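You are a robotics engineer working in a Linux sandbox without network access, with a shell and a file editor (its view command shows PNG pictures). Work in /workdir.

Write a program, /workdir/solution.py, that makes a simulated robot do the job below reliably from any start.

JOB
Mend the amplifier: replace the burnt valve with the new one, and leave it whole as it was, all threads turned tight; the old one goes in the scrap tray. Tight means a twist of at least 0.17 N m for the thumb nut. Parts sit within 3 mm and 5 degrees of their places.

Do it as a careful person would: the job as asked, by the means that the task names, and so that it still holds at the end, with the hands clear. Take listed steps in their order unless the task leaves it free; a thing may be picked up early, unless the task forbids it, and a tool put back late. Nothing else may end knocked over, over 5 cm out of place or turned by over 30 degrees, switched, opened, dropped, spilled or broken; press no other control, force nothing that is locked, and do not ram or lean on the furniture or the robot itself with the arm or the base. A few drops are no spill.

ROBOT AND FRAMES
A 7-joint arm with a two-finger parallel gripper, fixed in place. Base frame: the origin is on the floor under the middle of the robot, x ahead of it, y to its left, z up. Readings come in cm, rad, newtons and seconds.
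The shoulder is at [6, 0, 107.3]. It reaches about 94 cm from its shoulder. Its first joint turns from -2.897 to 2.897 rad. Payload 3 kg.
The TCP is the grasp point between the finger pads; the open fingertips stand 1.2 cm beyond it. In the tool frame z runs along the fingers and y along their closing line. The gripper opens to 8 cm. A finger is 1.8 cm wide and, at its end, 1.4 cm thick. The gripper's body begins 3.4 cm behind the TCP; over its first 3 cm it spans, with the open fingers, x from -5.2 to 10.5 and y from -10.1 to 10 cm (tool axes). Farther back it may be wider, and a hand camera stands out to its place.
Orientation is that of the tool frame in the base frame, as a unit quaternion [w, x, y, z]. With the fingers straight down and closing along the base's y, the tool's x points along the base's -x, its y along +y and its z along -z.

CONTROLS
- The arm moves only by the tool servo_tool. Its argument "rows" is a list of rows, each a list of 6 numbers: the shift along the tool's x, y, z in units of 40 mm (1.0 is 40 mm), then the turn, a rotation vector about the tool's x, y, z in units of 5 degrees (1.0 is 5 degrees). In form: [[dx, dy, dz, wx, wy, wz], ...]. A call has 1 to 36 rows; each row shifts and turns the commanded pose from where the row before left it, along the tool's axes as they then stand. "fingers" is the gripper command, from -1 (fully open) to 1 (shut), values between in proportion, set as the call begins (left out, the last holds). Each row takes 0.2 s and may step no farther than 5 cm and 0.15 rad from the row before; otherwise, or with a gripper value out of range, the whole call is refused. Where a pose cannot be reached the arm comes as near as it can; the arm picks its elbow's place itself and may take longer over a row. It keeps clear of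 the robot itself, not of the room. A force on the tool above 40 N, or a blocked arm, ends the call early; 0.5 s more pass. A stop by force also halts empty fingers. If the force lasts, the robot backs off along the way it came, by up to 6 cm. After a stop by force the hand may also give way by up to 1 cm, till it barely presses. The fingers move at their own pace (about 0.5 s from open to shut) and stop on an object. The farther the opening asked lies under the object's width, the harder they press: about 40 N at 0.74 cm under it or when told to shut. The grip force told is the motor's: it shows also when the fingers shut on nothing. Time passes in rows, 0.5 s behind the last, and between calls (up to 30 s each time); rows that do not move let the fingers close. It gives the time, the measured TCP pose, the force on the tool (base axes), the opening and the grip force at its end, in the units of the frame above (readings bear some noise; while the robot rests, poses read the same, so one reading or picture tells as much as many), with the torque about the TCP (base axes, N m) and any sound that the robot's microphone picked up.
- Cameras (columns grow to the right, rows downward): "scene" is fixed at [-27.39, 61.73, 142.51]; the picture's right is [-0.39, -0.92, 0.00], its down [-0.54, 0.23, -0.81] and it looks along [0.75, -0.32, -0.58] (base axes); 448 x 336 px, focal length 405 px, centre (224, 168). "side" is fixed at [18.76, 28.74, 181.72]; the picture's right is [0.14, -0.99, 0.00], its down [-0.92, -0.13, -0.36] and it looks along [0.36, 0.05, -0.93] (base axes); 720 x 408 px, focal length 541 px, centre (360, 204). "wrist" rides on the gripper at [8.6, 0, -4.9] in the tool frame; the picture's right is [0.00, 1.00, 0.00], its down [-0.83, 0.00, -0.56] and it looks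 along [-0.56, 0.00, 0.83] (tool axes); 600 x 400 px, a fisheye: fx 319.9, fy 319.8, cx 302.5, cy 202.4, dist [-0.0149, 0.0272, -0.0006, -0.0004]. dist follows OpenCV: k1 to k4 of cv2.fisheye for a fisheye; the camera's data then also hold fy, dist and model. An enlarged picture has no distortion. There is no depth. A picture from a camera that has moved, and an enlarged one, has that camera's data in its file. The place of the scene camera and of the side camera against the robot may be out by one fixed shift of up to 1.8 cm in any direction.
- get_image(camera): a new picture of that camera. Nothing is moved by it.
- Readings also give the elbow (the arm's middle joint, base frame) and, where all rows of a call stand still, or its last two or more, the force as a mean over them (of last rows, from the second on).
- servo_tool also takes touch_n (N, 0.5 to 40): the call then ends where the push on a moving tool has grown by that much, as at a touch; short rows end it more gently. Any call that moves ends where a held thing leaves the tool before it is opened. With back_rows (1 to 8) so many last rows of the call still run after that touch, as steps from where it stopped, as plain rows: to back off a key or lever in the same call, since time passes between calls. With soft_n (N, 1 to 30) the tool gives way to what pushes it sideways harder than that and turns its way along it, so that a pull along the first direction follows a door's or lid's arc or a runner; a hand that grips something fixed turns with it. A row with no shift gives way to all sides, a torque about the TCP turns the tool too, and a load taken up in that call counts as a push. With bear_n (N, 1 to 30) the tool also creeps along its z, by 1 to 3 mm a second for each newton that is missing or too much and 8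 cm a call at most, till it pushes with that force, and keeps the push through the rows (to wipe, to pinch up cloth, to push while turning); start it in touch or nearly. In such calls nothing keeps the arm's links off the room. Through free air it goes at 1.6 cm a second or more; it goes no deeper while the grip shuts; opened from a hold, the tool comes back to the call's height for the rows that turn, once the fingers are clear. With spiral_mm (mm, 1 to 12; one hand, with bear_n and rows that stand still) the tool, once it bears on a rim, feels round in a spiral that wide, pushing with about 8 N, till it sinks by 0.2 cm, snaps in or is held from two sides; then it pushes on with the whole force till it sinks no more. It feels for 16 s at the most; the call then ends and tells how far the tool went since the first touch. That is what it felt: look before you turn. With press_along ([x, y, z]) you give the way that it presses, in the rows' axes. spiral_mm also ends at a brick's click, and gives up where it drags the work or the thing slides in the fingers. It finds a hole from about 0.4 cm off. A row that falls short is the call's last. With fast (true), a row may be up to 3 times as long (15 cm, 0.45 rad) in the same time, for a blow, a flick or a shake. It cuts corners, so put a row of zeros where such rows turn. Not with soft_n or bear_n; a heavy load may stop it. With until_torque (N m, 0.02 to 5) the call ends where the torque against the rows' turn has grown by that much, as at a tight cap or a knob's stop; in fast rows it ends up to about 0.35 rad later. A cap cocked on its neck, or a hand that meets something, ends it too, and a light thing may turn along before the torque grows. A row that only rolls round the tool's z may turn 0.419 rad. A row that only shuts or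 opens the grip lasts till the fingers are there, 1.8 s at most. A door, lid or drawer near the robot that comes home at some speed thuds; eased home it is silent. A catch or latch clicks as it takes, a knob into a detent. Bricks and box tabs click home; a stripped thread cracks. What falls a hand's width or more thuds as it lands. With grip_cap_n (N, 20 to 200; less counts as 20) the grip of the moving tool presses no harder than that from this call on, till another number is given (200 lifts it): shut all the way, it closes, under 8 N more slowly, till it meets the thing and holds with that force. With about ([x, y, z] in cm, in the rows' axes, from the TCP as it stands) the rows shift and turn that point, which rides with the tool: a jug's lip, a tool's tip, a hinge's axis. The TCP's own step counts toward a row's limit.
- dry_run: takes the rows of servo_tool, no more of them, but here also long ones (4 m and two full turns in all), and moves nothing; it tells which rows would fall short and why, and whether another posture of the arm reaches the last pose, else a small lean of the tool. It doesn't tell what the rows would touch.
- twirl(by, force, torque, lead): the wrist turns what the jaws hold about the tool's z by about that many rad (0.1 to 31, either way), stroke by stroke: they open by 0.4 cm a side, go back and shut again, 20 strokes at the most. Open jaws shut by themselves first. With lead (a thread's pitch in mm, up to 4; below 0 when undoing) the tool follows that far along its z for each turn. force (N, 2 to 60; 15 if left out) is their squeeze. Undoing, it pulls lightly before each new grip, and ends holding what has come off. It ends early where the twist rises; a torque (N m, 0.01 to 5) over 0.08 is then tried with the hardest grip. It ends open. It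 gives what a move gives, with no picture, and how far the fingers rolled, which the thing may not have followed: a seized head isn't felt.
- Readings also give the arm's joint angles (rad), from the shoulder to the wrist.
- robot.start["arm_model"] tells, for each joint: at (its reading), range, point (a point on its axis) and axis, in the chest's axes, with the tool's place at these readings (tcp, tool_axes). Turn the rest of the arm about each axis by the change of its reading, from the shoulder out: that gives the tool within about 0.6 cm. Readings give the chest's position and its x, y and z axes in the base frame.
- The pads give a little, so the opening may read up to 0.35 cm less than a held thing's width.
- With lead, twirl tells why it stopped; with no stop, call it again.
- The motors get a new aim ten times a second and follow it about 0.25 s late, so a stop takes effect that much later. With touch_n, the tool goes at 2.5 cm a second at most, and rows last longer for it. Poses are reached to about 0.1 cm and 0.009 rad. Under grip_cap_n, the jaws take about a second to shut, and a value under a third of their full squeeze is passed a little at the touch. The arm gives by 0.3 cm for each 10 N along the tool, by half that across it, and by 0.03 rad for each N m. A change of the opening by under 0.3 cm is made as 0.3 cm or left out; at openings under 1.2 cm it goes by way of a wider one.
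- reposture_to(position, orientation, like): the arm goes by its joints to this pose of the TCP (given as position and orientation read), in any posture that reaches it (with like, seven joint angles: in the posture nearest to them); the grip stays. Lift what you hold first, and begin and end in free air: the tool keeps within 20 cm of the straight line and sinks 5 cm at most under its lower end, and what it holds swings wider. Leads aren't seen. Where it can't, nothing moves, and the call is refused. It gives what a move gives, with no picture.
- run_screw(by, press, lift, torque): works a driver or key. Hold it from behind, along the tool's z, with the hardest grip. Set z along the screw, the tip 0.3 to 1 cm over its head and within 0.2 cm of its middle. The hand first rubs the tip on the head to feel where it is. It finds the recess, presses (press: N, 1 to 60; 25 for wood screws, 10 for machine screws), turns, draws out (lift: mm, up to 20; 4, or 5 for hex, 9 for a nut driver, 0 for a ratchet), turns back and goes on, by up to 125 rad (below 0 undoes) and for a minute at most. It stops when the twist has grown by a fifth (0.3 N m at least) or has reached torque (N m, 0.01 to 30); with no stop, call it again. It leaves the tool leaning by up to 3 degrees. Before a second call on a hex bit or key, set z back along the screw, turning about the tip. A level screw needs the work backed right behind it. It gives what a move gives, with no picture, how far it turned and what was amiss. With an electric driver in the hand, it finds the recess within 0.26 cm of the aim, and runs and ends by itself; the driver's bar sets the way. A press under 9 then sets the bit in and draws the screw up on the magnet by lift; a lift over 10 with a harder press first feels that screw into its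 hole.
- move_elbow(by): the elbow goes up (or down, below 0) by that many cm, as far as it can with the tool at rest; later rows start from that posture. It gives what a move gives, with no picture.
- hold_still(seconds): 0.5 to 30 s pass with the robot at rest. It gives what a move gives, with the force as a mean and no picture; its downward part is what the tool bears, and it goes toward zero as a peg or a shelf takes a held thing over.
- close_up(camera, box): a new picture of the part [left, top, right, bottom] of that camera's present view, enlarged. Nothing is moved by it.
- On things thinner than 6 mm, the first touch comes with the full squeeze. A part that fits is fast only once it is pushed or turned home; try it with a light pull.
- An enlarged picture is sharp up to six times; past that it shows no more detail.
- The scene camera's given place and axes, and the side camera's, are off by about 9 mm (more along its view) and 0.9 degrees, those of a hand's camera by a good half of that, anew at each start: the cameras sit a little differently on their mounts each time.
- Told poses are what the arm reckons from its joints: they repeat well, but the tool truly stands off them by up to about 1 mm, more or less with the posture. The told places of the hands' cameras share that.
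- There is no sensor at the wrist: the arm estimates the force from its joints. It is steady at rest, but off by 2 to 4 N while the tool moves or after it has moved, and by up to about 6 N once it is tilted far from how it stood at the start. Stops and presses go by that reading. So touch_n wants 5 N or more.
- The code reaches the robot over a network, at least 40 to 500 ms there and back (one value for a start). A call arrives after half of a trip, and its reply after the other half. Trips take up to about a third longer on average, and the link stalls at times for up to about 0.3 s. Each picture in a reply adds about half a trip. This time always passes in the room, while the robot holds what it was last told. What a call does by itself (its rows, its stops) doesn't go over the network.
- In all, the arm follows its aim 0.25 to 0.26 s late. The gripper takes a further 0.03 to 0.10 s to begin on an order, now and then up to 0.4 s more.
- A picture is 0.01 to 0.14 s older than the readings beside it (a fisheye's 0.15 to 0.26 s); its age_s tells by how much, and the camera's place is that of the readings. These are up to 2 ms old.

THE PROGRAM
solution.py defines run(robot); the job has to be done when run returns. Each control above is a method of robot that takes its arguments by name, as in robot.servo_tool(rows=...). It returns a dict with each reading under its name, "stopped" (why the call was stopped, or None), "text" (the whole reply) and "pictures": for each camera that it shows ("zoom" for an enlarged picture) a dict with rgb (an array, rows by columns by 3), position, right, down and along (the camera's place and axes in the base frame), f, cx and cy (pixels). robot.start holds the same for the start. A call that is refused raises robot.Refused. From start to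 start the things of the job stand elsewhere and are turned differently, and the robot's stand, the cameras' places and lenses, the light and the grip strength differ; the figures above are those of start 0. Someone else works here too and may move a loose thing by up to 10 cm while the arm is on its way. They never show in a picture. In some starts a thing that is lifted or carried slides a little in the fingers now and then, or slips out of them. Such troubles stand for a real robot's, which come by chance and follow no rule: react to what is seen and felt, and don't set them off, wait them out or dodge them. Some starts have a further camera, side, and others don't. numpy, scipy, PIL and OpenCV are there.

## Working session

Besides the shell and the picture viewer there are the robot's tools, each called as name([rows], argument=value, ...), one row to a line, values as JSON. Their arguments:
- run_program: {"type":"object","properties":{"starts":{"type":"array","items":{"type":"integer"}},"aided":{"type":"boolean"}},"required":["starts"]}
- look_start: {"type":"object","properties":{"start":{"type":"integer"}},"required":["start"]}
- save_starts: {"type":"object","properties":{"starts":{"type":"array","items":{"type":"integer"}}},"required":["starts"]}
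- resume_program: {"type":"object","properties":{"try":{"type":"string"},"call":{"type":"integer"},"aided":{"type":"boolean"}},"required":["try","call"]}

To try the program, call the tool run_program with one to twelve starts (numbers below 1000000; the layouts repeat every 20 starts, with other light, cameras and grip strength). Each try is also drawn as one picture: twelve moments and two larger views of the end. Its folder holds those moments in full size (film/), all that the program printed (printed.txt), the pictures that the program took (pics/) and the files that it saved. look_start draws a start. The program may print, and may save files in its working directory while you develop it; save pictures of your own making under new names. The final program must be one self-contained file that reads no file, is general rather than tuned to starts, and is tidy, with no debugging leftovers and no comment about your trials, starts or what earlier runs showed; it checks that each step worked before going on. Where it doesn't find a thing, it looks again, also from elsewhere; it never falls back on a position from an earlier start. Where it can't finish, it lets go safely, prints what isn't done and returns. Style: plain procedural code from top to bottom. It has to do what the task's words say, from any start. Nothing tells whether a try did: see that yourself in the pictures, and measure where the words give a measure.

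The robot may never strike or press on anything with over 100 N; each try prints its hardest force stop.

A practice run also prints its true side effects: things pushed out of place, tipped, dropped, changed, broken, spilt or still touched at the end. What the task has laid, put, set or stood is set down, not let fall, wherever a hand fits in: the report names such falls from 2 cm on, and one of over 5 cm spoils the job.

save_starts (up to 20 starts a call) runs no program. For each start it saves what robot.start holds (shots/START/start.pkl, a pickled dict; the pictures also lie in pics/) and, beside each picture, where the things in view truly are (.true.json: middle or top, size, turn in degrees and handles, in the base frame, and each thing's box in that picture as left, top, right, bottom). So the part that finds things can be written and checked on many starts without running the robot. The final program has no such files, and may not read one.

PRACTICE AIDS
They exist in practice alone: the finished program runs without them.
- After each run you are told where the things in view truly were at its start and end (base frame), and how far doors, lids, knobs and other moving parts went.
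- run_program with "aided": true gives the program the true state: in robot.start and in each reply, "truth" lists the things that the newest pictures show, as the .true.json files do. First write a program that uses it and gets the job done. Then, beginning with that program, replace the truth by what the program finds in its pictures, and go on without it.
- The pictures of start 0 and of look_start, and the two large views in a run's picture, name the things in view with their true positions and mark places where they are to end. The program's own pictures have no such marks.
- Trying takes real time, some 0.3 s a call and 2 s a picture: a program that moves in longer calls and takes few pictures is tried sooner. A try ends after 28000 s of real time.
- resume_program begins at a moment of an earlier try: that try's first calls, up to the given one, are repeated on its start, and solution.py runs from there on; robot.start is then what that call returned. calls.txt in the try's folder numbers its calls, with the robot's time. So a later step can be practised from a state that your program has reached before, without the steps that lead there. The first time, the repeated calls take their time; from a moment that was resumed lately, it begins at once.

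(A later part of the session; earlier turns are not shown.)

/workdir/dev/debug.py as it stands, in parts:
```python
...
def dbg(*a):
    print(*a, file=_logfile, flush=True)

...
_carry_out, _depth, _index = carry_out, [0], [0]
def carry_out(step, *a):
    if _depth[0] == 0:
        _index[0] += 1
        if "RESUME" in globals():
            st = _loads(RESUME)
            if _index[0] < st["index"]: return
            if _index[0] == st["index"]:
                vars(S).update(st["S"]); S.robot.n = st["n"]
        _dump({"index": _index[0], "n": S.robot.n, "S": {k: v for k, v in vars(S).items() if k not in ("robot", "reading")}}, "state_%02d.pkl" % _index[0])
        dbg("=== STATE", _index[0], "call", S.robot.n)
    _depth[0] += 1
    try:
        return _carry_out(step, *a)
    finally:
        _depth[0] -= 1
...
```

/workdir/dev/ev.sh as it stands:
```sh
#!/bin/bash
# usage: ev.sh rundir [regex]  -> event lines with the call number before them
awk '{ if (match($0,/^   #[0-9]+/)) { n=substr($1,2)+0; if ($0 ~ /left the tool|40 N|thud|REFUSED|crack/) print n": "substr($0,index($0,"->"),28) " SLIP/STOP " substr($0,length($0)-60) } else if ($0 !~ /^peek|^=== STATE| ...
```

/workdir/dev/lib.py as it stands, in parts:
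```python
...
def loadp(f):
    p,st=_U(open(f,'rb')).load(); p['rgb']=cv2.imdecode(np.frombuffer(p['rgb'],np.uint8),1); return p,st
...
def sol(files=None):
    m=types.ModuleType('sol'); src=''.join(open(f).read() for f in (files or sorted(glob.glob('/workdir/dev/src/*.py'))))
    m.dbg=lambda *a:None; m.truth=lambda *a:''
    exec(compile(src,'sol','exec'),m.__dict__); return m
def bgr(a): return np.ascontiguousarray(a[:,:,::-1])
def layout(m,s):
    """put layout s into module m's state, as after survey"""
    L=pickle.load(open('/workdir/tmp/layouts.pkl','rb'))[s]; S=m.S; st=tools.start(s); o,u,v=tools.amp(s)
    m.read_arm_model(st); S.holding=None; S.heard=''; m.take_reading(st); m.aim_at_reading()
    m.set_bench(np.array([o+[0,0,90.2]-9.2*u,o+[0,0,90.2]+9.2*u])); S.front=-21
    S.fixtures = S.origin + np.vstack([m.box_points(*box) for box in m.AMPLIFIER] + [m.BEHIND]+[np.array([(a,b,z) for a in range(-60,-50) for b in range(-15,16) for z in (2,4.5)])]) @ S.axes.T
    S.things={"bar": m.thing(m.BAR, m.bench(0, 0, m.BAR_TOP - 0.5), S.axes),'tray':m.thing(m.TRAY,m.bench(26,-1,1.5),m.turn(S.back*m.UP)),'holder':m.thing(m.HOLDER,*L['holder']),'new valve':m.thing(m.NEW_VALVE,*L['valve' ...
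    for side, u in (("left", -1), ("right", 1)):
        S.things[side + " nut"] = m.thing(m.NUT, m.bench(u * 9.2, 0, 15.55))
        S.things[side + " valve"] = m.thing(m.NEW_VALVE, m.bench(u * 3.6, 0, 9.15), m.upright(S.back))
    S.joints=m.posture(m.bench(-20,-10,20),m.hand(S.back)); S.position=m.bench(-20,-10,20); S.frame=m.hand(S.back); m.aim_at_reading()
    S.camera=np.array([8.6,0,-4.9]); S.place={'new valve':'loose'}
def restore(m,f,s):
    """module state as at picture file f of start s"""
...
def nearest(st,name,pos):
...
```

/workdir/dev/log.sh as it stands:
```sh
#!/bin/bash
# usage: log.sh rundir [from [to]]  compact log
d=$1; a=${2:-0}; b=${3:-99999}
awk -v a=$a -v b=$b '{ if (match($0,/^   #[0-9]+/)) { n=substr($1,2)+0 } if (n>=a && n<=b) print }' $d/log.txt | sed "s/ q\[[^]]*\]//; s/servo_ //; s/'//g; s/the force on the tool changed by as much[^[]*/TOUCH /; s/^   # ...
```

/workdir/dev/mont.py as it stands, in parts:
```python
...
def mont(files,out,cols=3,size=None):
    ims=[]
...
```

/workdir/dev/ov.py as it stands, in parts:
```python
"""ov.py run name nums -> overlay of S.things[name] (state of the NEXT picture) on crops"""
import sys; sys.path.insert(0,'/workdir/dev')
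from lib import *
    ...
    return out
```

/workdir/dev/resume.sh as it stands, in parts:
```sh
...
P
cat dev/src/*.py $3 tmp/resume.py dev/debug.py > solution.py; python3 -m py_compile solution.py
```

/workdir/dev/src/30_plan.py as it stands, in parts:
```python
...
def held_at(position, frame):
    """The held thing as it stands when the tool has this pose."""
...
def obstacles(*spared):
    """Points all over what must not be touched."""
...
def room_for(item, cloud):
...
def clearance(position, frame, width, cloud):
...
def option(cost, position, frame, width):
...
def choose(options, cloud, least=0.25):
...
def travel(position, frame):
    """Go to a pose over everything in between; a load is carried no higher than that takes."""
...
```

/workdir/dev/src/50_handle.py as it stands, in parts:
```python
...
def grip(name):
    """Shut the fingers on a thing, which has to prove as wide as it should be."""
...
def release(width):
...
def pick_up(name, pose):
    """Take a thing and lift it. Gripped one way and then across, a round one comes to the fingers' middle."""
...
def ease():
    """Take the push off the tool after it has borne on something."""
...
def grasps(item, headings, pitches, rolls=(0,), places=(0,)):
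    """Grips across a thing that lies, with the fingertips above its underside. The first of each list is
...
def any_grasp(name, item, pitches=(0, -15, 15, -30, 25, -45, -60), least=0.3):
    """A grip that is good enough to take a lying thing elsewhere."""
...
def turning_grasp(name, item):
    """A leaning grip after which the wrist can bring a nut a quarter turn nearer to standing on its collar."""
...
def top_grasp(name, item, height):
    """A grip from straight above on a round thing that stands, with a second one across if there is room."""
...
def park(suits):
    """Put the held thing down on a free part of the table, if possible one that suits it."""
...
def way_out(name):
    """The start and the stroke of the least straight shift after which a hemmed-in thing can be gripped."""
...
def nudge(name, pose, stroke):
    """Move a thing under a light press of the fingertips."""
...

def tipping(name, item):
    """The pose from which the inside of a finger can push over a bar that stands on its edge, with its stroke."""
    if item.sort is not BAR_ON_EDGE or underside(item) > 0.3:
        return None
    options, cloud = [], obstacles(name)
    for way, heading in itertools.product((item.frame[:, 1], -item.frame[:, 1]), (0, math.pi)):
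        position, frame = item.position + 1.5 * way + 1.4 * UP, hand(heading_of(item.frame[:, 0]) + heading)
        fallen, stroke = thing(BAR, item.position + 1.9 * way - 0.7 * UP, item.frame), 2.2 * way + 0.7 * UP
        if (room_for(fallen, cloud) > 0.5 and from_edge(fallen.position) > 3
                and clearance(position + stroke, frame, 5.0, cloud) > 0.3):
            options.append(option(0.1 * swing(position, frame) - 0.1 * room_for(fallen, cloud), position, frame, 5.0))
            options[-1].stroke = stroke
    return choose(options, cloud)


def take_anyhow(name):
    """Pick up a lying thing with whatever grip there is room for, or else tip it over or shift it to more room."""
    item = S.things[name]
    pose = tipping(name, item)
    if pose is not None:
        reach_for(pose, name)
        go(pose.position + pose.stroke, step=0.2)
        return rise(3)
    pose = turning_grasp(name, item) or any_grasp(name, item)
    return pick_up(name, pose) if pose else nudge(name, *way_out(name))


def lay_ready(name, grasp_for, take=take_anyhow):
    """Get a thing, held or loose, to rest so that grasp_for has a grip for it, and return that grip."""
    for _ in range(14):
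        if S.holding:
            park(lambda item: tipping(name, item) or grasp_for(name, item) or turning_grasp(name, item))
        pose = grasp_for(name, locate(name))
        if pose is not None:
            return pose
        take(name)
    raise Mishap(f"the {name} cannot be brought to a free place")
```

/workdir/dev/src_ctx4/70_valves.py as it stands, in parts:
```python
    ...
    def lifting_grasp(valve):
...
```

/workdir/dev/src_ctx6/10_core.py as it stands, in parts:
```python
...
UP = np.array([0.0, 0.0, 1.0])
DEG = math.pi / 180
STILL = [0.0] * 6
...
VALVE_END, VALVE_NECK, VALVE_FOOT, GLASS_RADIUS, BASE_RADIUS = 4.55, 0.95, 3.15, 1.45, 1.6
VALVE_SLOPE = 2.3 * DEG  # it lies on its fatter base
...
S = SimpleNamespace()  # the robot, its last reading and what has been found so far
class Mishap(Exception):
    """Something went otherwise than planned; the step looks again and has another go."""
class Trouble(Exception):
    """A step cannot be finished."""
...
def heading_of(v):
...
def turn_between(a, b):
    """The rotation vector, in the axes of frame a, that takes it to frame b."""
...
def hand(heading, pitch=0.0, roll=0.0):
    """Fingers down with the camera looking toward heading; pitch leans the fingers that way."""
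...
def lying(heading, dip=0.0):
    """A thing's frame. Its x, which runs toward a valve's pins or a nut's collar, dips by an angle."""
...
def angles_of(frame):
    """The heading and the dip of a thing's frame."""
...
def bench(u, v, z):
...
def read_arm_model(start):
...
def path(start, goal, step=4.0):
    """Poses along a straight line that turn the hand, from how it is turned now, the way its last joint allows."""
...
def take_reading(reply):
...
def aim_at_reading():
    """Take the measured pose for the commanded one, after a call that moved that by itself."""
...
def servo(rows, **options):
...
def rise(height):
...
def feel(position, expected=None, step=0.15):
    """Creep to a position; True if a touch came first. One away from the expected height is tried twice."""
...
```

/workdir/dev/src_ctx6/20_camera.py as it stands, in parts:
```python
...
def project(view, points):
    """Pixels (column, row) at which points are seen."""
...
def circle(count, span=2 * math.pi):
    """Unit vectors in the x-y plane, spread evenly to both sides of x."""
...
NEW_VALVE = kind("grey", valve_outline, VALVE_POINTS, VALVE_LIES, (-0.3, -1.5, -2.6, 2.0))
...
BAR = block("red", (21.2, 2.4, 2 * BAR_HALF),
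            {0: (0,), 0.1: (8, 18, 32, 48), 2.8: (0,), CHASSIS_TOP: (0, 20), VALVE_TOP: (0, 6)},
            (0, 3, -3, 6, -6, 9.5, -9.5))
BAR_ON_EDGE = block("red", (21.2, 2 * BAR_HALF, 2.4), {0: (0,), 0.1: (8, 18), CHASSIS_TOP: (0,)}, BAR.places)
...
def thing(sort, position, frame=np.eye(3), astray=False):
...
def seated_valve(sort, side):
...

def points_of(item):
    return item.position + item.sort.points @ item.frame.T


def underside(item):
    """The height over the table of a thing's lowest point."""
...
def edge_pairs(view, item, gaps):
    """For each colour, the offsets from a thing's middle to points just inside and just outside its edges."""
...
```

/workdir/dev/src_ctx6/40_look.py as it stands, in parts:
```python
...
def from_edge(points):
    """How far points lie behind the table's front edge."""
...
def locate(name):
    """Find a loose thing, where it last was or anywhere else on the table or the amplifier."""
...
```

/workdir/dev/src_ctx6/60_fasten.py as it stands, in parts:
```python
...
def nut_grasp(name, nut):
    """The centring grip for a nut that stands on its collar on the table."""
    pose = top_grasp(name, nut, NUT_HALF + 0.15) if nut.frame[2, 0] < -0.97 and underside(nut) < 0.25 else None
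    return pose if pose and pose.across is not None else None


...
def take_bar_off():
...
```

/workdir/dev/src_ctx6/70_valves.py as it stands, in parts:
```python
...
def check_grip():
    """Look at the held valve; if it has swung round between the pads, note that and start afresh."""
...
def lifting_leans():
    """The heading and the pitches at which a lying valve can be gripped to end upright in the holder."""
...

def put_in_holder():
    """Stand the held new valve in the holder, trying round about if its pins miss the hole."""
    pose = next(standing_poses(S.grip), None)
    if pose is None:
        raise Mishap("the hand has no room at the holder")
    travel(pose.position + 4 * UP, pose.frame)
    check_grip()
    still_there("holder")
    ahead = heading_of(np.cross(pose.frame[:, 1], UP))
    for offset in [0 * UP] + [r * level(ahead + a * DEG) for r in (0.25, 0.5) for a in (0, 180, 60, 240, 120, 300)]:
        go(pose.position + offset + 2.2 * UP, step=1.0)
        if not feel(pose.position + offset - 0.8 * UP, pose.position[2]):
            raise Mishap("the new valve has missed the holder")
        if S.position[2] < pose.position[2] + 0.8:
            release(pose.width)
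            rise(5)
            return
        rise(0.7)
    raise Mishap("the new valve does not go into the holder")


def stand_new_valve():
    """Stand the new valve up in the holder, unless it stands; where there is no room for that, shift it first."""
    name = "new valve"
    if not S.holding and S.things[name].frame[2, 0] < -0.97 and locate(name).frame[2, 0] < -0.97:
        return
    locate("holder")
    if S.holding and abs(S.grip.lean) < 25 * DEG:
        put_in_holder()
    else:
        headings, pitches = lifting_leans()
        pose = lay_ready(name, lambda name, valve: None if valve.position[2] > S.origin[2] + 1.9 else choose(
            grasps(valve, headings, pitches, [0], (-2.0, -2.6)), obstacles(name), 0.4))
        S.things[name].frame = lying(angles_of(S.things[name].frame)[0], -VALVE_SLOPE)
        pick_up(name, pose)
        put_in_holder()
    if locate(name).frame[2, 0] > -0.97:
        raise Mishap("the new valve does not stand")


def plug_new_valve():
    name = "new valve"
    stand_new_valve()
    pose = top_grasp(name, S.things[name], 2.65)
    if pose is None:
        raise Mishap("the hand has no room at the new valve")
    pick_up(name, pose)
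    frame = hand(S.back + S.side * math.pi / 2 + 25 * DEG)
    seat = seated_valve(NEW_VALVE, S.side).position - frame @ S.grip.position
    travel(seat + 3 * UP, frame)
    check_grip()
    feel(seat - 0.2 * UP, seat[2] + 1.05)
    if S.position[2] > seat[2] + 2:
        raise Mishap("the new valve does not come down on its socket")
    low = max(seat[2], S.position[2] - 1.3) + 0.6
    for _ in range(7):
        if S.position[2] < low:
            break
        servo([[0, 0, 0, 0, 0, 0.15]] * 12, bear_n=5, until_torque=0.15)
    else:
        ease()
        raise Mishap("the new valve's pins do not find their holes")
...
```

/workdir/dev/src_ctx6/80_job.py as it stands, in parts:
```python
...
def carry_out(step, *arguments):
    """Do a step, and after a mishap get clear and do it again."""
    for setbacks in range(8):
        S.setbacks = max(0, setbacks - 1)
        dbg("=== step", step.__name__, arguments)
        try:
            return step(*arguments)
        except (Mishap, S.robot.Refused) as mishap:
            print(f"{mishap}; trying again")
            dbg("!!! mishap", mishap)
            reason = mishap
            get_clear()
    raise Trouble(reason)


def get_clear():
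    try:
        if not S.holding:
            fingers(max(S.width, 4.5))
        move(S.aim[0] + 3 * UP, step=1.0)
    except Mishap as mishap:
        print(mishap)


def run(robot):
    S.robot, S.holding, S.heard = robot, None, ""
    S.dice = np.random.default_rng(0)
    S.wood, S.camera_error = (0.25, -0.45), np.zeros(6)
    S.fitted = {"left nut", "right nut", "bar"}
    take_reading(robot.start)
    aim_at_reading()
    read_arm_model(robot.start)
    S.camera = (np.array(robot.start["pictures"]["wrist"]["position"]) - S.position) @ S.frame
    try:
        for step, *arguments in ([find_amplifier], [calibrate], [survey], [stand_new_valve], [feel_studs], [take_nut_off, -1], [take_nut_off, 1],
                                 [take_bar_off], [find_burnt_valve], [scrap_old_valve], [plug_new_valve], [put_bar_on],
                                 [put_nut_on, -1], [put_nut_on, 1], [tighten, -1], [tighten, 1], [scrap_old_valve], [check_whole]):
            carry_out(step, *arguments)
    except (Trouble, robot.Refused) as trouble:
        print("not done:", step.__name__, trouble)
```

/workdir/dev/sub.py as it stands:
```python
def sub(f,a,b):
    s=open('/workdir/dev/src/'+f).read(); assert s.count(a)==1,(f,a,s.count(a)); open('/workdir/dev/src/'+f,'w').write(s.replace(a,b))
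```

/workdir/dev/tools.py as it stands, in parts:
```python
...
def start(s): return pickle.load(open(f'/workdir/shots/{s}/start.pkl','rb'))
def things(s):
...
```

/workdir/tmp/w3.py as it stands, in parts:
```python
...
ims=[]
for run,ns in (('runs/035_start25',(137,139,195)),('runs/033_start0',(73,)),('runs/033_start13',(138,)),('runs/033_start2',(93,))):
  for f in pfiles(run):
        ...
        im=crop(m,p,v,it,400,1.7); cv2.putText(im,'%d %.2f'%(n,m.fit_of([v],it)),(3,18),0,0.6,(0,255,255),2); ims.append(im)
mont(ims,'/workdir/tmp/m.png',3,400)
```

```bash
cd /workdir && cat > tmp/gc.py <<'P'
import sys; sys.path.insert(0,'/workdir/dev')
from lib import *
from ov import crop
m=sol(); ims=[]
for run,n in (('033_start0',73),('033_start2',93),('035_start25',137),('034_start3',449),('035_start11',96),('034_start11',138),('035_start34',348),('035_start19',162)):
    p,view=restore(m,f'runs/{run}/p{n:03d}.pkl',0); S=m.S
    it=m.held_at(S.position,S.frame)
    im=bgr(p['rgb']); im=np.clip(im*(110/max(np.median(im),40)),0,255).astype(np.uint8)
    for colour,pairs in m.edge_pairs(view,it,[0.3]):
        P=it.position+pairs
        for q in m.project(view,P.mean(0)): cv2.circle(im,tuple(int(t) for t in q),2,(0,255,0),-1)
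    t=nearest(loadp(f'runs/{run}/p{n:03d}.pkl')[1],'new valve',it.position)
    print(run,n,round(S.grip.lean/m.DEG),(np.array(t.get('centre'))-it.position)@S.frame if t else None,t and t.get('tilt'))
    cv2.putText(im,run,(3,18),0,0.6,(0,255,255),2); ims.append(im)
mont(ims,'tmp/m.png',4,450)
P
python3 tmp/gc.py
```

```text
033_start0 73 51 [-0.05026389  0.04628693  0.05603319] 1
033_start2 93 51 [-0.10948985  0.05152561  0.17865571] 1
035_start25 137 47 [-0.4477243  -0.07177083  0.91254229] 11
034_start3 449 51 [-0.10466945 -0.00376868  0.09137846] 1
035_start11 96 -72 [0.0813438  0.0725647  0.09782706] 1
034_start11 138 -72 [0.14753445 0.13124682 0.05372571] 0
035_start34 348 0 [-0.53432509  0.0704585   1.25821404] 10
035_start19 162 51 [-0.09177937  0.00536128  0.04912619] 1
```

View /workdir/tmp/m.png

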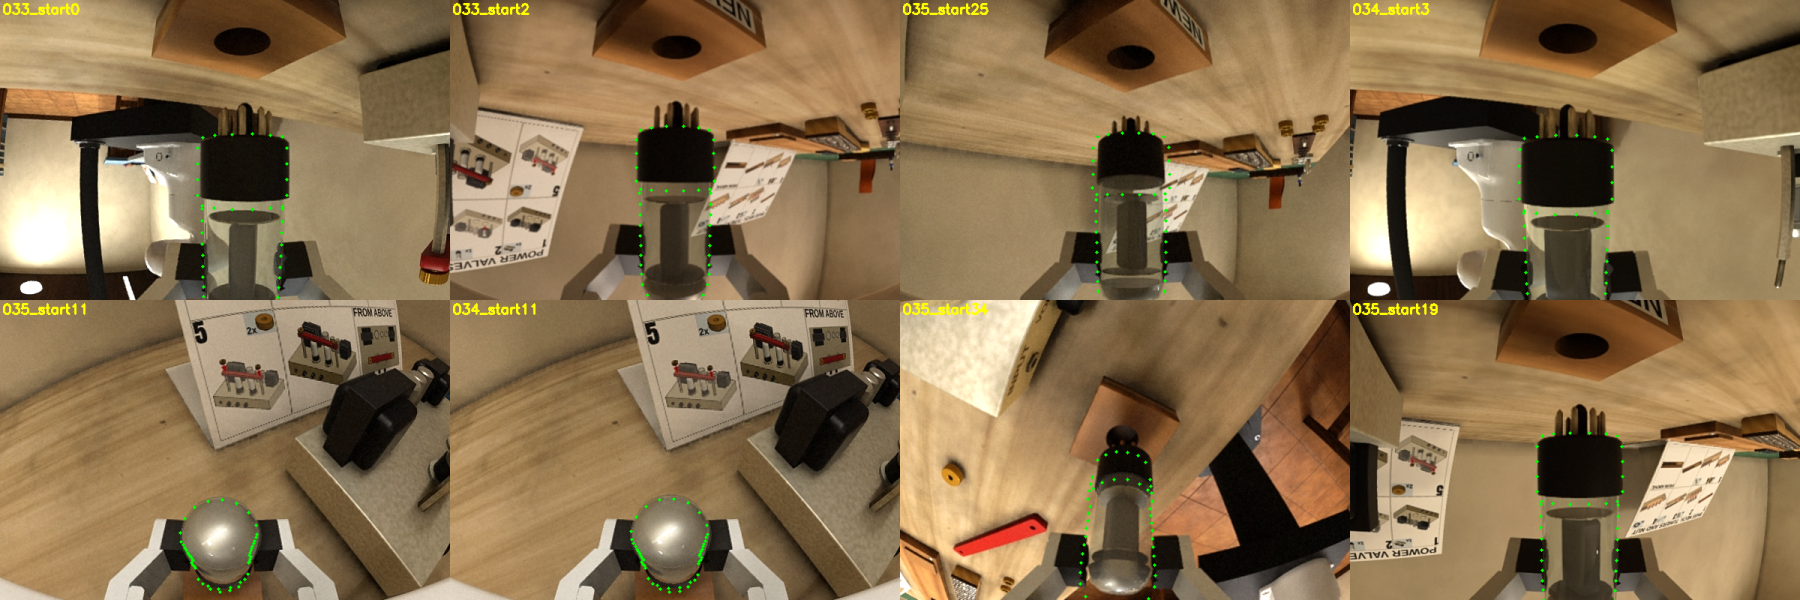

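```bash
cd /workdir && python3 - <<'P'
import sys; sys.path.insert(0,'dev')
from sub import sub
sub('70_valves.py','''        if not feel(pose.position + offset - 0.8 * UP, pose.position[2]):
            raise Mishap("the new valve has missed the holder")
''','''        if not feel(pose.position + offset - 0.8 * UP, pose.position[2]):
            break
''')
sub('70_valves.py','''        rise(0.7)
    raise Mishap("the new valve does not go into the holder")
''','''        rise(0.7)
    S.things["holder"].astray = True
    raise Mishap("the new valve does not go into the holder")
''')
sub('70_valves.py','''def put_in_holder():''','''def lifting_grasp(name, valve):
    """A leaning grip on a valve that lies on the table, from which the wrist can stand it up."""
    if valve.position[2] > S.origin[2] + BASE_RADIUS + 0.3:
        return None
    return choose(grasps(valve, *S.lifting_leans, [0], (-2.0, -2.6)), obstacles(name), 0.4)


def put_in_holder():''')
s=open('dev/src/70_valves.py').read()
a=s.index('def stand_new_valve'); 
s=s[:a]+'''def stand_new_valve():
    """Stand the new valve up in the holder, unless it stands; where there is no room for that, shift it first."""
    name = "new valve"
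    if S.holding and (S.things["holder"].astray or abs(S.grip.lean) > 10 * DEG):
        park(lambda valve: lifting_grasp(name, valve))
    if not S.holding:
        if on_its_foot(S.things[name]) and on_its_foot(locate(name)):
            return
        locate("holder")
        S.lifting_leans = lifting_leans()
        pose = lay_ready(name, lifting_grasp)
        S.things[name].frame = lying(angles_of(S.things[name].frame)[0], -VALVE_SLOPE)
        pick_up(name, pose)
    put_in_holder()
    if not on_its_foot(locate(name)):
        raise Mishap("the new valve does not stand")


def find_holes(sunk):
    """Turn the held valve under a light push till its pins sink in; a twist against it may mean that they have."""
    first = S.frame
    for _ in range(24):
        if S.position[2] < sunk or turn_between(first, S.frame)[2] > 60 * DEG:
            break
        servo([[0, 0, 0, 0, 0, 0.15]] * 12, bear_n=5, until_torque=0.15)
        if S.stopped and S.position[2] > sunk:
            servo([STILL] * 4, bear_n=12)
    if S.position[2] > sunk:
        ease()
        raise Mishap("the new valve's pins do not find their holes")


def push_home():
    """Push the held valve down till it snaps in, rocking it a little if it sticks."""
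    S.heard = ""
    for rock in (0, 0.1, 0.15, 0.2):
        servo([[0, 0, 0, 0, 0, rock * way] for way in (-1, -1, 1, 1, 1, -1, 0, 0, 0, 0)], bear_n=30)
        if "snap" in S.heard:
            break
    ease()
    if "snap" not in S.heard:
        raise Mishap("the new valve does not snap home")


def plug_new_valve():
    name = "new valve"
    stand_new_valve()
    pose = top_grasp(name, S.things[name], 2.65)
    if pose is None:
        raise Mishap("the hand has no room at the new valve")
    pick_up(name, pose)
    frame = hand(S.back + S.side * math.pi / 2 + 25 * DEG)
    seat = seated_valve(NEW_VALVE, S.side).position - frame @ S.grip.position
    travel(seat + 3 * UP, frame)
    check_grip()
    feel(seat - 0.2 * UP, seat[2] + 1.05)
    if S.position[2] > seat[2] + 2:
        raise Mishap("the new valve does not come down on its socket")
    find_holes(max(seat[2], S.position[2] - 1.3) + 0.6)
    push_home()
    release(4.6)
    S.fitted.add(name)
    S.things[name] = seated_valve(NEW_VALVE, S.side)
    rise(5)
'''
open('dev/src/70_valves.py','w').write(s)
sub('20_camera.py','''def points_of(item):''','''def on_its_foot(item):
    """Whether a valve stands on its pins, or a nut on its collar."""
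    return item.frame[2, 0] < -0.97


def points_of(item):''')
sub('60_fasten.py','if nut.frame[2, 0] < -0.97 and underside','if on_its_foot(nut) and underside')
s=open('dev/src/80_job.py').read()
a=s.index('def run(robot)')
s=s[:a]+'''def let_go():
    """Put down what is still held, on a free spot or else straight below, and take the hand away."""
    if S.holding and S.setbacks < 3:
        park(lambda item: True)
    elif S.holding:
        feel(np.array([*S.position[:2], S.origin[2]]), step=0.3)
        release(S.width + 1.5)
    rise(6)


STEPS = [("find the amplifier", find_amplifier),
         ("measure where the amplifier stands", calibrate),
         ("map the table", survey),
         ("stand the new valve in its holder", stand_new_valve),
         ("feel where the studs are", feel_studs),
         ("take off the left nut", take_nut_off, -1),
         ("take off the right nut", take_nut_off, 1),
         ("take off the bar", take_bar_off),
         ("find the burnt valve", find_burnt_valve),
         ("lay the burnt valve in the scrap tray", scrap_old_valve),
         ("plug in the new valve", plug_new_valve),
         ("put the bar back", put_bar_on),
         ("put the left nut back", put_nut_on, -1),
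         ("put the right nut back", put_nut_on, 1),
         ("tighten the left nut", tighten, -1),
         ("tighten the right nut", tighten, 1),
         ("see that the burnt valve is still in the tray", scrap_old_valve),
         ("look the amplifier over", check_whole)]


def run(robot):
    S.robot, S.holding, S.heard = robot, None, ""
    S.dice = np.random.default_rng(0)
    S.wood, S.camera_error = (0.25, -0.45), np.zeros(6)
    S.lifting_leans = ([math.pi], [-45])
    S.fitted = {"left nut", "right nut", "bar"}
    take_reading(robot.start)
    aim_at_reading()
    read_arm_model(robot.start)
    S.camera = (np.array(robot.start["pictures"]["wrist"]["position"]) - S.position) @ S.frame
    for done, (_, step, *arguments) in enumerate(STEPS):
        if not carry_out(step, *arguments):
            carry_out(let_go)
            print("Not done:", "; ".join(words for words, *_ in STEPS[done:]))
            return
    print("The amplifier is mended.")
'''
open('dev/src/80_job.py','w').write(s)
sub('80_job.py','''    """Do a step, and after a mishap get clear and do it again."""''','''    """Do a step, and after a mishap get clear and do it again; False if it cannot be finished."""''')
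sub('80_job.py','''            return step(*arguments)
        except (Mishap, S.robot.Refused) as mishap:
            print(f"{mishap}; trying again")
            dbg("!!! mishap", mishap)
            reason = mishap
            get_clear()
    raise Trouble(reason)
''','''            step(*arguments)
            return True
        except (Mishap, S.robot.Refused) as mishap:
            print("Setback:", mishap)
            dbg("!!! mishap", mishap)
            get_clear()
    return False
''')
sub('80_job.py','''    except Mishap as mishap:
        print(mishap)''','''    except (Mishap, S.robot.Refused) as mishap:
        print("Setback:", mishap)''')
P
grep -n "Trouble" dev/src/*.py
```

```text
dev/src/10_core.py:48:class Trouble(Exception):
dev/src/40_look.py:112:    raise Trouble("the amplifier was not found")
dev/src/40_look.py:171:        raise Trouble("the nuts were not seen well enough")
```

```bash
cd /workdir && python3 - <<'P'
import sys; sys.path.insert(0,'dev')
from sub import sub
sub('10_core.py','''class Trouble(Exception):
    """A step cannot be finished."""


''','')
sub('40_look.py','raise Trouble("the amplifier','raise Mishap("the amplifier')
sub('40_look.py','raise Trouble("the nuts','raise Mishap("the nuts')
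s=open('dev/debug.py').read()
s=s.replace('''if _index[0] < st["index"]: return\n''','''if _index[0] < st["index"]: return True\n''')
s=s.replace('''vars(S).update(st["S"]); S.robot.n = st["n"]''','''vars(S).update(st["S"]); S.robot.n = st["n"]''')
open('dev/debug.py','w').write(s)
P
grep -n "=== STATE\|=== step\|mishap" runs/035_start38/log.txt | sed -n 1,40p | cut -c1-90; grep -n "=== STATE" runs/035_start19/log.txt | sed -n 10,12p; grep "^sight bar" runs/035_start38/log.txt | head -5
```

```text
1:=== STATE 1 call 0
2:=== step find_amplifier ()
7:=== STATE 2 call 4
8:=== step calibrate ()
47:=== STATE 3 call 34
48:=== step survey ()
70:=== STATE 4 call 51
71:=== step stand_new_valve ()
154:!!! mishap the new valve slipped out of the fingers
157:=== step stand_new_valve ()
189:!!! mishap the new valve slipped out of the fingers
192:=== step stand_new_valve ()
272:=== STATE 5 call 219
273:=== step feel_studs ()
312:=== STATE 6 call 251
313:=== step take_nut_off (-1,)
338:=== STATE 7 call 273
339:=== step take_nut_off (1,)
364:=== STATE 8 call 295
365:=== step take_bar_off ()
377:!!! mishap the bar slipped out of the fingers
380:=== step take_bar_off ()
669:!!! mishap the bar cannot be brought to a free place
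672:=== step take_bar_off ()
947:!!! mishap the bar cannot be brought to a free place
950:=== step take_bar_off ()
1210:!!! mishap the bar cannot be brought to a free place
1212:=== step take_bar_off ()
1485:!!! mishap the bar cannot be brought to a free place
1487:=== step take_bar_off ()
1758:!!! mishap the bar cannot be brought to a free place
1760:=== step take_bar_off ()
1886:!!! mishap the bar slipped out of the fingers
1889:=== step take_bar_off ()
2161:!!! mishap the bar cannot be brought to a free place
417:=== STATE 10 call 329
452:=== STATE 11 call 358
646:=== STATE 12 call 523
sight bar [-0.45 -7.65  1.2 ] [178.7  -0. ] 0.74 0.73 T[-0.1 -7.7  1.2] -1 t90
sight bar [-5.42 -7.69  1.2 ] [178.8  -0. ] 0.74 0.67 T[-5.2 -7.7  1.2] -1 t90
sight bar [-4.99 -7.69  1.2 ] [179.2  -0. ] 0.78 0.74 T[-5.2 -7.7  1.2] -1 t90
sight bar [-9.39 -7.73  1.2 ] [179.  -0.] 0.76 0.67 T[-9.2 -7.8  1.2] -1 t90
sight bar [-9.48 -7.73  1.2 ] [179.1  -0. ] 0.78 0.75 T[-9.2 -7.8  1.2] -1 t90
```

```bash
cd /workdir && W=150 dev/log.sh runs/035_start38 296 312 | cut -c1-140; cat > tmp/x_bar.py <<'P'

def _tb():
    take_reading(S.robot.hold_still(seconds=0.5)); aim_at_reading()
    if "bar" in S.fitted:
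        S.fitted.discard("bar"); S.things["bar"] = thing(BAR, bench(0, -7, 0), S.axes, True)
    take_bar_off()
STEPS[7] = ("x", _tb)
del STEPS[8:]
P
dev/resume.sh runs/035_start38 8 tmp/x_bar.py
```

```text
#296 880s {rows: 1,fingers: -0.1} -> [14.05,-16.04,7.35] F[1.3,0.6,-0.6] Mz0.09 w4.36 g0 [fingers<reach_for<take_bar_off]
#297 881s move_e {by: 30} -> [14.05,-16.04,7.35] F[1.2,0.6,-0.5] Mz0.09 w4.36 g0 [raise_elbow<travel<reach_for]
#298 885s {rows: 13} -> [0.05,0.05,19.89] F[-1.0,-2.5,-0.6] Mz-0.06 w4.36 g0 [follow<travel<reach_for]
#299 889s {rows: 16,touch_n: 6} -> [0.02,0.07,15.32] F[-0.2,-1.1,0.3] Mz0.11 w4.36 g0 [follow<feel<reach_for]
#300 890s {rows: 1,fingers: 1.0} -> [0.02,0.07,15.32] F[-0.2,-1.0,0.2] Mz0.12 w2.30 g42 [fingers<grip<grip]
#301 892s {rows: 7} -> [0.0,0.04,18.85] F[-0.6,-0.2,-1.8] Mz-0.12 w2.30 g42 [follow<take_bar_off]
park bar [38. 1. 1.4] 0 90
#302 895s {rows: 5} -> [-0.0,-6.36,13.9] F[0.9,0.4,1.2] Mz0.10 w2.30 g42 [follow<travel<park]
!!! SABOTAGE bar [-0. -6.4 13.9]
#303 896s {rows: 1,fingers: 0.25} -> [0.02,-6.36,13.92] F[0.9,0.3,1.7] Mz0.11 w3.02 g0 thud [follow<travel<park]
#304 897s {rows: 1,fingers: 1.0} -> [0.01,-6.36,13.91] F[0.9,0.2,1.7] Mz0.09 w0.00 g31 [follow<travel<park]
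!!! mishap the bar slipped out of the fingers
#305 898s {rows: 1,fingers: -0.12} -> [0.01,-6.36,13.91] F[0.9,0.3,1.6] Mz0.10 w4.50 g0 [fingers<get_clear]
#306 900s {rows: 3} -> [0.04,-6.36,16.94] F[-0.5,1.4,-1.9] Mz0.00 w4.50 g0 [follow<get_clear]
=== step take_bar_off ()
#307 902s {rows: 5} -> [6.42,-6.27,26.63] F[0.1,0.0,-1.7] Mz-0.14 w4.50 g0 [follow<travel<look_from]
#308 903s hold_s {seconds: 0.5} -> [6.43,-6.29,26.6] F[-0.2,0.2,-1.8] Mz-0.10 w4.50 g0 [rest<look<look_from]
#309 get_image {camera: wrist} [look<look_from<look_down]
search bar [-0.4 -7.7 1.2] [179. -0.] 0.77 T[-0.1 -7.7 1.2] -1 t90
#310 905s {rows: 3} -> [5.91,-7.75,21.48] F[-1.0,-0.6,2.4] Mz0.03 w4.50 g0 [follow<travel<look_from]
#311 906s hold_s {seconds: 0.5} -> [5.91,-7.74,21.5] F[-1.0,-0.6,2.1] Mz0.03 w4.50 g0 [rest<look<look_from]
#312 get_image {camera: wrist} [look<look_from<look_at]
call 295
```

resume_program(try="035_start38", call=306, aided=true)

```text
start 38: the program ran to its end; ended at 1400 s after 271 calls; force stops 0; side effects: none; picture: runs/036_start38/film.png
truly, at the start (base frame, cm): retainer bar middle [60.8, -14.5, 88.4], turned -90.0 degrees; valve middle [60.8, -10.9, 83.2], turned -90.0 degrees; valve middle [58.6, 4.0, 75.5], turned 89.0 degrees; thumb nut middle [60.8, -5.3, 89.5], turned -90.0 degrees; thumb nut middle [60.8, -23.7, 89.5], turned -90.0 degrees; burnt valve middle [60.8, -18.1, 83.2], turned -90.0 degrees; scrap tray top [59.8, -40.5, 74.4], turned -90.0 degrees
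truly, at the end (base frame, cm): retainer bar middle [43.1, 15.3, 74.5], turned -89.0 degrees; valve middle [60.8, -10.9, 83.2], turned -90.0 degrees; valve middle [56.8, 10.4, 79.3], turned 18.0 degrees; thumb nut middle [65.7, 23.5, 74.6], turned -15.0 degrees; thumb nut middle [48.8, -28.6, 74.6], turned -105.0 degrees; burnt valve middle [60.8, -18.1, 83.2], turned -90.0 degrees; scrap tray top [59.8, -40.5, 74.4], turned -90.0 degrees; valve holder middle [56.8, 10.5, 75.1], turned -90.0 degrees; knurled bushing middle [51.2, 36.8, 74.4], turned -90.0 degrees; knurled bushing middle [46.0, 36.8, 74.4], turned -90.0 degrees; knurled bushing middle [51.2, 42.0, 74.4], turned -90.0 degrees; knurled bushing middle [46.0, 42.0, 74.4], turned -90.0 degrees; valve amplifier middle [64.1, -14.5, 82.1], turned -90.0 degrees; bone nut middle [48.3, 49.0, 75.1], turned 0.0 degrees
Setback: the bar cannot be brought to a free place
The amplifier is mended.
```

```bash
cd /workdir && W=130 dev/ev.sh runs/036_start38 | grep -v "still there" | head -60
```

```text
: === step _tb ()
299: search bar [-0.5 -7.7 1.2] [179. -0.] 0.77 T[-0.1 -7.7 1.2] -1 t90
305: sight bar [-0.41 -7.62 1.2 ] [178.8 -0. ] 0.76 0.73 T[-0.1 -7.7 1.2] -1 t90
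305: nudge bar [-8. -0. 0.] [-5. 0.1 0. ] [ 0. 0. -1.]
321: sight bar [-5.46 -7.59 1.2 ] [178.7 -0. ] 0.74 0.67 T[-5.2 -7.7 1.2] -1 t90
327: sight bar [-5.08 -7.59 1.2 ] [179.2 -0. ] 0.73 0.71 T[-5.2 -7.7 1.2] -1 t90
327: nudge bar [-3. -0. 0.] [-3. 0.1 0. ] [ 0. 0. -1.]
343: sight bar [-8.37 -7.6 1.2 ] [179. -0.] 0.76 0.68 T[-8.1 -7.7 1.2] -1 t90
350: park bar [-39.5 -14. 1.4] 0 -90
361: sight bar [-29.6 -13.87 1.2 ] [180.1 -0. ] 0.79 0.74 T[-29.8 -13.8 1.2] 0 t90
374: sight bar [-29.55 -15.18 1.2 ] [180. -0.] 0.79 0.74 T[-29.8 -15.1 1.2] 0 t90
387: sight bar [-30.22 -16.92 1.2 ] [180. -0.] 0.79 0.74 T[-29.8 -16.8 1.2] 0 t90
400: sight bar [-30.21 -15.43 1.2 ] [179.7 -0. ] 0.78 0.74 T[-29.8 -15.4 1.2] 0 t90
413: sight bar [-29.53 -16.73 1.2 ] [179.7 -0. ] 0.77 0.72 T[-29.8 -16.7 1.2] 0 t90
426: sight bar [-29.54 -15.38 1.2 ] [179.9 -0. ] 0.79 0.73 T[-29.8 -15.3 1.2] 0 t90
442: sight bar [-29.59 -16.75 1.2 ] [180.2 -0. ] 0.78 0.73 T[-29.8 -16.7 1.2] 0 t90
458: sight bar [-29.63 -15.49 1.2 ] [180.1 -0. ] 0.79 0.74 T[-29.9 -15.4 1.2] 0 t90
474: sight bar [-29.76 -16.59 1.2 ] [179.9 -0. ] 0.77 0.71 T[-30. -16.5 1.2] 0 t90
490: sight bar [-29.69 -15.52 1.2 ] [179.8 -0. ] 0.78 0.73 T[-29.9 -15.5 1.2] 0 t90
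506: sight bar [-29.69 -17.03 1.2 ] [180. -0.] 0.77 0.71 T[-29.9 -17. 1.2] 0 t90
514: !!! mishap the bar cannot be brought to a free place
516: === step _tb ()
525: sight bar [-29.66 -15.65 1.2 ] [179.8 -0. ] 0.79 0.73 T[-29.9 -15.6 1.2] 0 t90
540: sight bar [-29.64 -17.31 1.2 ] [179.9 -0. ] 0.79 0.72 T[-29.9 -17.3 1.2] 0 t90
553: sight bar [-29.63 -15.56 1.2 ] [180.2 -0. ] 0.79 0.73 T[-29.8 -15.5 1.2] 0 t90
566: sight bar [-29.87 -17.64 0.5 ] [180.4 -0. ] 0.78 0.65 T[-29.8 -17.6 0.5] 0 t0
566: cpu 24
```

```bash
cd /workdir && W=150 dev/log.sh runs/036_start38 361 376; W=150 dev/log.sh runs/036_start38 554 562; python3 dev/pics.py runs/036_start38 365,366,378,379,557,558 2 600
```

```text
#361 get_image {camera: wrist} [look<look_from<look_at]
sight bar [-29.6 -13.87 1.2 ] [180.1 -0. ] 0.79 0.74 T[-29.8 -13.8 1.2] 0 t90
#362 1028s {rows: 1,fingers: -0.25} -> [-30.03,-4.97,18.22] F[-1.3,-0.5,0.2] Mz0.05 w5.00 g0 [fingers<reach_for<take_anyhow]
#363 1031s {rows: 12} -> [-29.52,-15.41,7.08] F[0.9,0.2,0.8] Mz-0.04 w5.00 g0 [follow<travel<reach_for]
#364 1033s hold_s {seconds: 0.5} -> [-29.53,-15.41,7.12] F[0.6,0.7,0.5] Mz-0.10 w5.00 g0 [rest<look<still_there]
#365 get_image {camera: wrist} [look<still_there<reach_for]
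still there bar 0.83 0.85
#366 1037s {rows: 15,touch_n: 6} -> [-29.61,-15.43,2.6] F[0.8,-0.3,1.3] Mz0.15 w5.00 g0 [follow<feel<reach_for]
#367 1040s {rows: 12} -> [-29.58,-17.61,3.3] F[1.0,0.4,-0.1] Mz-0.14 w5.00 g0 [follow<take_anyhow<lay_ready]
#368 1041s {rows: 2} -> [-29.53,-17.63,6.3] F[-0.1,-1.8,-0.3] Mz-0.06 w5.00 g0 [follow<rise<take_anyhow]
#369 1044s {rows: 7} -> [-35.96,-13.92,21.52] F[-0.4,-1.9,-1.6] Mz-0.08 w5.00 g0 [follow<travel<look_from]
#370 1045s hold_s {seconds: 0.5} -> [-35.95,-13.93,21.49] F[-0.6,-1.9,-1.6] Mz-0.09 w5.00 g0 [rest<look<look_from]
#371 get_image {camera: wrist} [look<look_from<look_at]
#372 1049s {rows: 14} -> [-29.58,-22.79,18.25] F[-0.5,0.1,1.1] Mz-0.05 w5.00 g0 [follow<travel<look_from]
#373 1051s hold_s {seconds: 0.5} -> [-29.58,-22.8,18.26] F[0.1,0.4,1.5] Mz-0.02 w5.00 g0 [rest<look<look_from]
#374 get_image {camera: wrist} [look<look_from<look_at]
sight bar [-29.55 -15.18 1.2 ] [180. -0.] 0.79 0.74 T[-29.8 -15.1 1.2] 0 t90
#375 1052s {rows: 1,fingers: -0.25} -> [-29.58,-22.8,18.26] F[0.2,0.4,1.5] Mz-0.04 w5.00 g0 [fingers<reach_for<take_anyhow]
#376 1056s {rows: 12} -> [-29.42,-16.66,7.07] F[0.9,0.2,2.4] Mz0.14 w5.00 g0 [follow<travel<reach_for]
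#554 1377s {rows: 1,fingers: -0.25} -> [-29.66,-8.42,18.25] F[-0.3,0.1,-0.8] Mz0.03 w5.00 g0 [fingers<reach_for<take_anyhow]
#555 1380s {rows: 12} -> [-29.56,-17.11,7.09] F[0.0,0.0,1.1] Mz0.10 w5.00 g0 [follow<travel<reach_for]
#556 1382s hold_s {seconds: 0.5} -> [-29.58,-17.09,7.09] F[0.0,0.3,1.0] Mz0.10 w5.00 g0 [rest<look<still_there]
#557 get_image {camera: wrist} [look<still_there<reach_for]
still there bar 0.83 0.88
#558 1386s {rows: 15,touch_n: 6} -> [-29.65,-17.08,2.6] F[-0.8,-0.7,2.2] Mz0.07 w5.00 g0 [follow<feel<reach_for]
#559 1389s {rows: 12} -> [-29.63,-19.18,3.32] F[-0.7,-0.1,-0.1] Mz-0.08 w5.00 g0 [follow<take_anyhow<lay_ready]
#560 1390s {rows: 2} -> [-29.65,-19.25,6.29] F[0.8,-1.8,-0.9] Mz-0.18 w5.00 g0 [follow<rise<take_anyhow]
#561 1393s {rows: 7} -> [-36.05,-15.53,21.46] F[-0.2,0.1,-0.4] Mz-0.10 w5.00 g0 [follow<travel<look_from]
#562 1394s hold_s {seconds: 0.5} -> [-36.04,-15.53,21.44] F[-0.2,0.0,-0.4] Mz-0.10 w5.00 g0 [rest<look<look_from]
```

View /workdir/tmp/m.png

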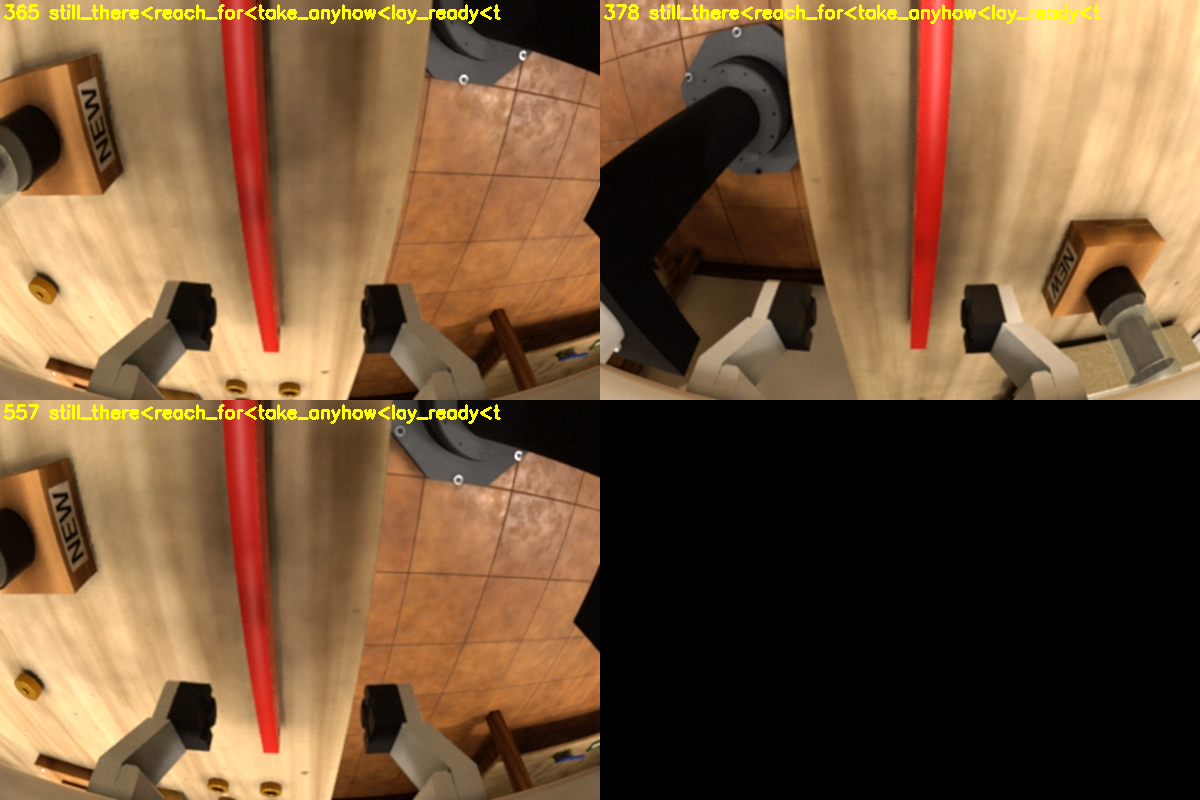

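```bash
cd /workdir && python3 - <<'P'
s=open('dev/src/50_handle.py').read()
a=s.index('def tipping'); b=s.index('def lay_ready')
s=s[:a]+'''def tipping(name, item):
    """The start and the stroke with which slanted fingertips pull a bar on its edge over by its upper corner."""
    if item.sort is not BAR_ON_EDGE or underside(item) > 0.3:
        return None
    cloud = obstacles(name)
    for way in sorted((item.frame[:, 1], -item.frame[:, 1]), key=lambda way: -way @ S.axes[:, 1]):
        frame = hand(heading_of(-way), 20 * DEG)
        position = item.position + 0.5 * way + item.sort.half[2] * UP - 1.2 * frame[:, 2]
        fallen = thing(BAR, item.position + 1.9 * way - 0.7 * UP, item.frame)
        if (room_for(fallen, cloud) > 0.5 and from_edge(fallen.position) > 3
                and clearance(position + 1.8 * way - 1.4 * UP, frame, 0, cloud) > 0.3):
            pose = choose([option(0, position, frame, 0)], cloud)
            if pose is not None:
                return pose, 1.8 * way
    return None


def take_anyhow(name):
    """Pick up a lying thing with whatever grip there is room for, or else tip it over or shift it to more room."""
    item = S.things[name]
    push = tipping(name, item)
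    pose = None if push else turning_grasp(name, item) or any_grasp(name, item)
    return pick_up(name, pose) if pose else nudge(name, *(push or way_out(name)))


'''+s[b:]
open('dev/src/50_handle.py','w').write(s)
P
dev/resume.sh runs/035_start38 8 tmp/x_bar.py
```

```text
call 295
```

resume_program(try="035_start38", call=306, aided=true)

```text
start 38: the program ran to its end; ended at 1097 s after 106 calls; force stops 1, the hardest at 40 N; side effects: none; picture: runs/037_start38/film.png
truly, at the start (base frame, cm): retainer bar middle [60.8, -14.5, 88.4], turned -90.0 degrees; valve middle [60.8, -10.9, 83.2], turned -90.0 degrees; valve middle [58.6, 4.0, 75.5], turned 89.0 degrees; thumb nut middle [60.8, -5.3, 89.5], turned -90.0 degrees; thumb nut middle [60.8, -23.7, 89.5], turned -90.0 degrees; burnt valve middle [60.8, -18.1, 83.2], turned -90.0 degrees; scrap tray top [59.8, -40.5, 74.4], turned -90.0 degrees
truly, at the end (base frame, cm): retainer bar middle [46.9, -44.8, 74.5], turned -90.0 degrees; valve middle [60.8, -10.9, 83.2], turned -90.0 degrees; valve middle [56.8, 10.4, 79.3], turned 18.0 degrees; thumb nut middle [65.7, 23.5, 74.6], turned -15.0 degrees; thumb nut middle [48.8, -28.6, 74.6], turned -105.0 degrees; burnt valve middle [60.8, -18.1, 83.2], turned -90.0 degrees; scrap tray top [59.8, -40.5, 74.4], turned -90.0 degrees; scrap tray middle [59.8, -40.5, 75.5], turned -90.0 degrees; valve amplifier middle [64.1, -14.5, 82.1], turned -90.0 degrees
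The amplifier is mended.
```

```bash
cd /workdir && W=130 dev/ev.sh runs/037_start38 | grep -v "still there" | head -30; W=150 dev/log.sh runs/037_start38 | grep "nudge" | tail -8
```

```text
: === step _tb ()
299: search bar [-0.5 -7.7 1.2] [179. -0.] 0.77 T[-0.1 -7.7 1.2] -1 t90
305: sight bar [-0.45 -7.61 1.2 ] [178.6 -0. ] 0.77 0.73 T[-0.1 -7.7 1.2] -1 t90
322: sight bar [-0.25 -7.82 0.5 ] [178.2 -0. ] 0.82 0.72 T[-0.2 -7.9 0.5] -1 t0
322: nudge bar [ 8. -0. 0.] [ 5. -0.1 0. ] [-0. 0.17 -0.98]
329: -> [-0.23, -7.19, 2.36] F[-0 SLIP/STOP s are from after the stop); the c [follow<nudge<take_anyhow]
339: sight bar [-0.3 -7.77 0.5 ] [178.6 -0. ] 0.77 0.68 T[-0.1 -7.8 0.5] -1 t0
339: nudge bar [ 8. -0. 0.] [ 5. -0.1 0. ] [-0. 0.17 -0.98]
357: sight bar [ 4.89 -7.72 0.5 ] [178.3 -0. ] 0.82 0.72 T[ 5. -7.8 0.5] -1 t0
363: sight bar [ 4.87 -7.69 0.5 ] [178.4 -0. ] 0.82 0.72 T[ 5. -7.8 0.5] -1 t0
363: nudge bar [ 3. -0. 0.] [ 3. -0.1 0. ] [ 0. 0. -1.]
380: sight bar [ 7.75 -7.73 0.5 ] [178.4 -0. ] 0.81 0.7 T[ 7.9 -7.8 0.5] -1 t0
388: park bar [ 39.5 -14. 1.6] -15 90
401: sight bar [ 30.02 -13.97 0.5 ] [180.1 -0. ] 0.81 0.72 T[ 30.3 -14. 0.5] 0 t0
401: cpu 18
#365 1029s {rows: 7} -> [10.87,-7.88,6.69] F[0.3,-1.0,0.9] Mz-0.02 w7.99 g0 [follow<travel<nudge]
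#367 get_image {camera: wrist} [look<still_there<nudge]
#368 1032s {rows: 1,fingers: 1.0} -> [10.85,-7.88,6.69] F[-0.4,-0.8,0.6] Mz0.00 w0.00 g32 [fingers<nudge<take_anyhow]
#369 1034s {rows: 4} -> [10.89,-7.88,3.2] F[0.0,-0.4,0.5] Mz0.16 w0.00 g33 [follow<nudge<take_anyhow]
#370 1038s {rows: 19,touch_n: 6} -> [10.84,-7.87,2.2] F[0.3,-0.2,1.3] Mz0.11 w0.00 g32 stopped in row 17: TOUCH [follow<feel<nudge]
#372 1045s {rows: 6} -> [13.77,-7.95,2.49] F[0.7,0.0,-1.0] Mz-0.05 w0.00 g32 [follow<nudge<take_anyhow]
#373 1046s {rows: 2} -> [13.79,-7.95,5.45] F[0.2,-0.6,-0.7] Mz-0.04 w0.00 g32 [follow<rise<nudge]
#374 1047s {rows: 1,fingers: -1.0} -> [13.75,-7.93,5.47] F[0.0,-1.1,-1.1] Mz-0.04 w7.99 g0 [fingers<nudge<take_anyhow]
```

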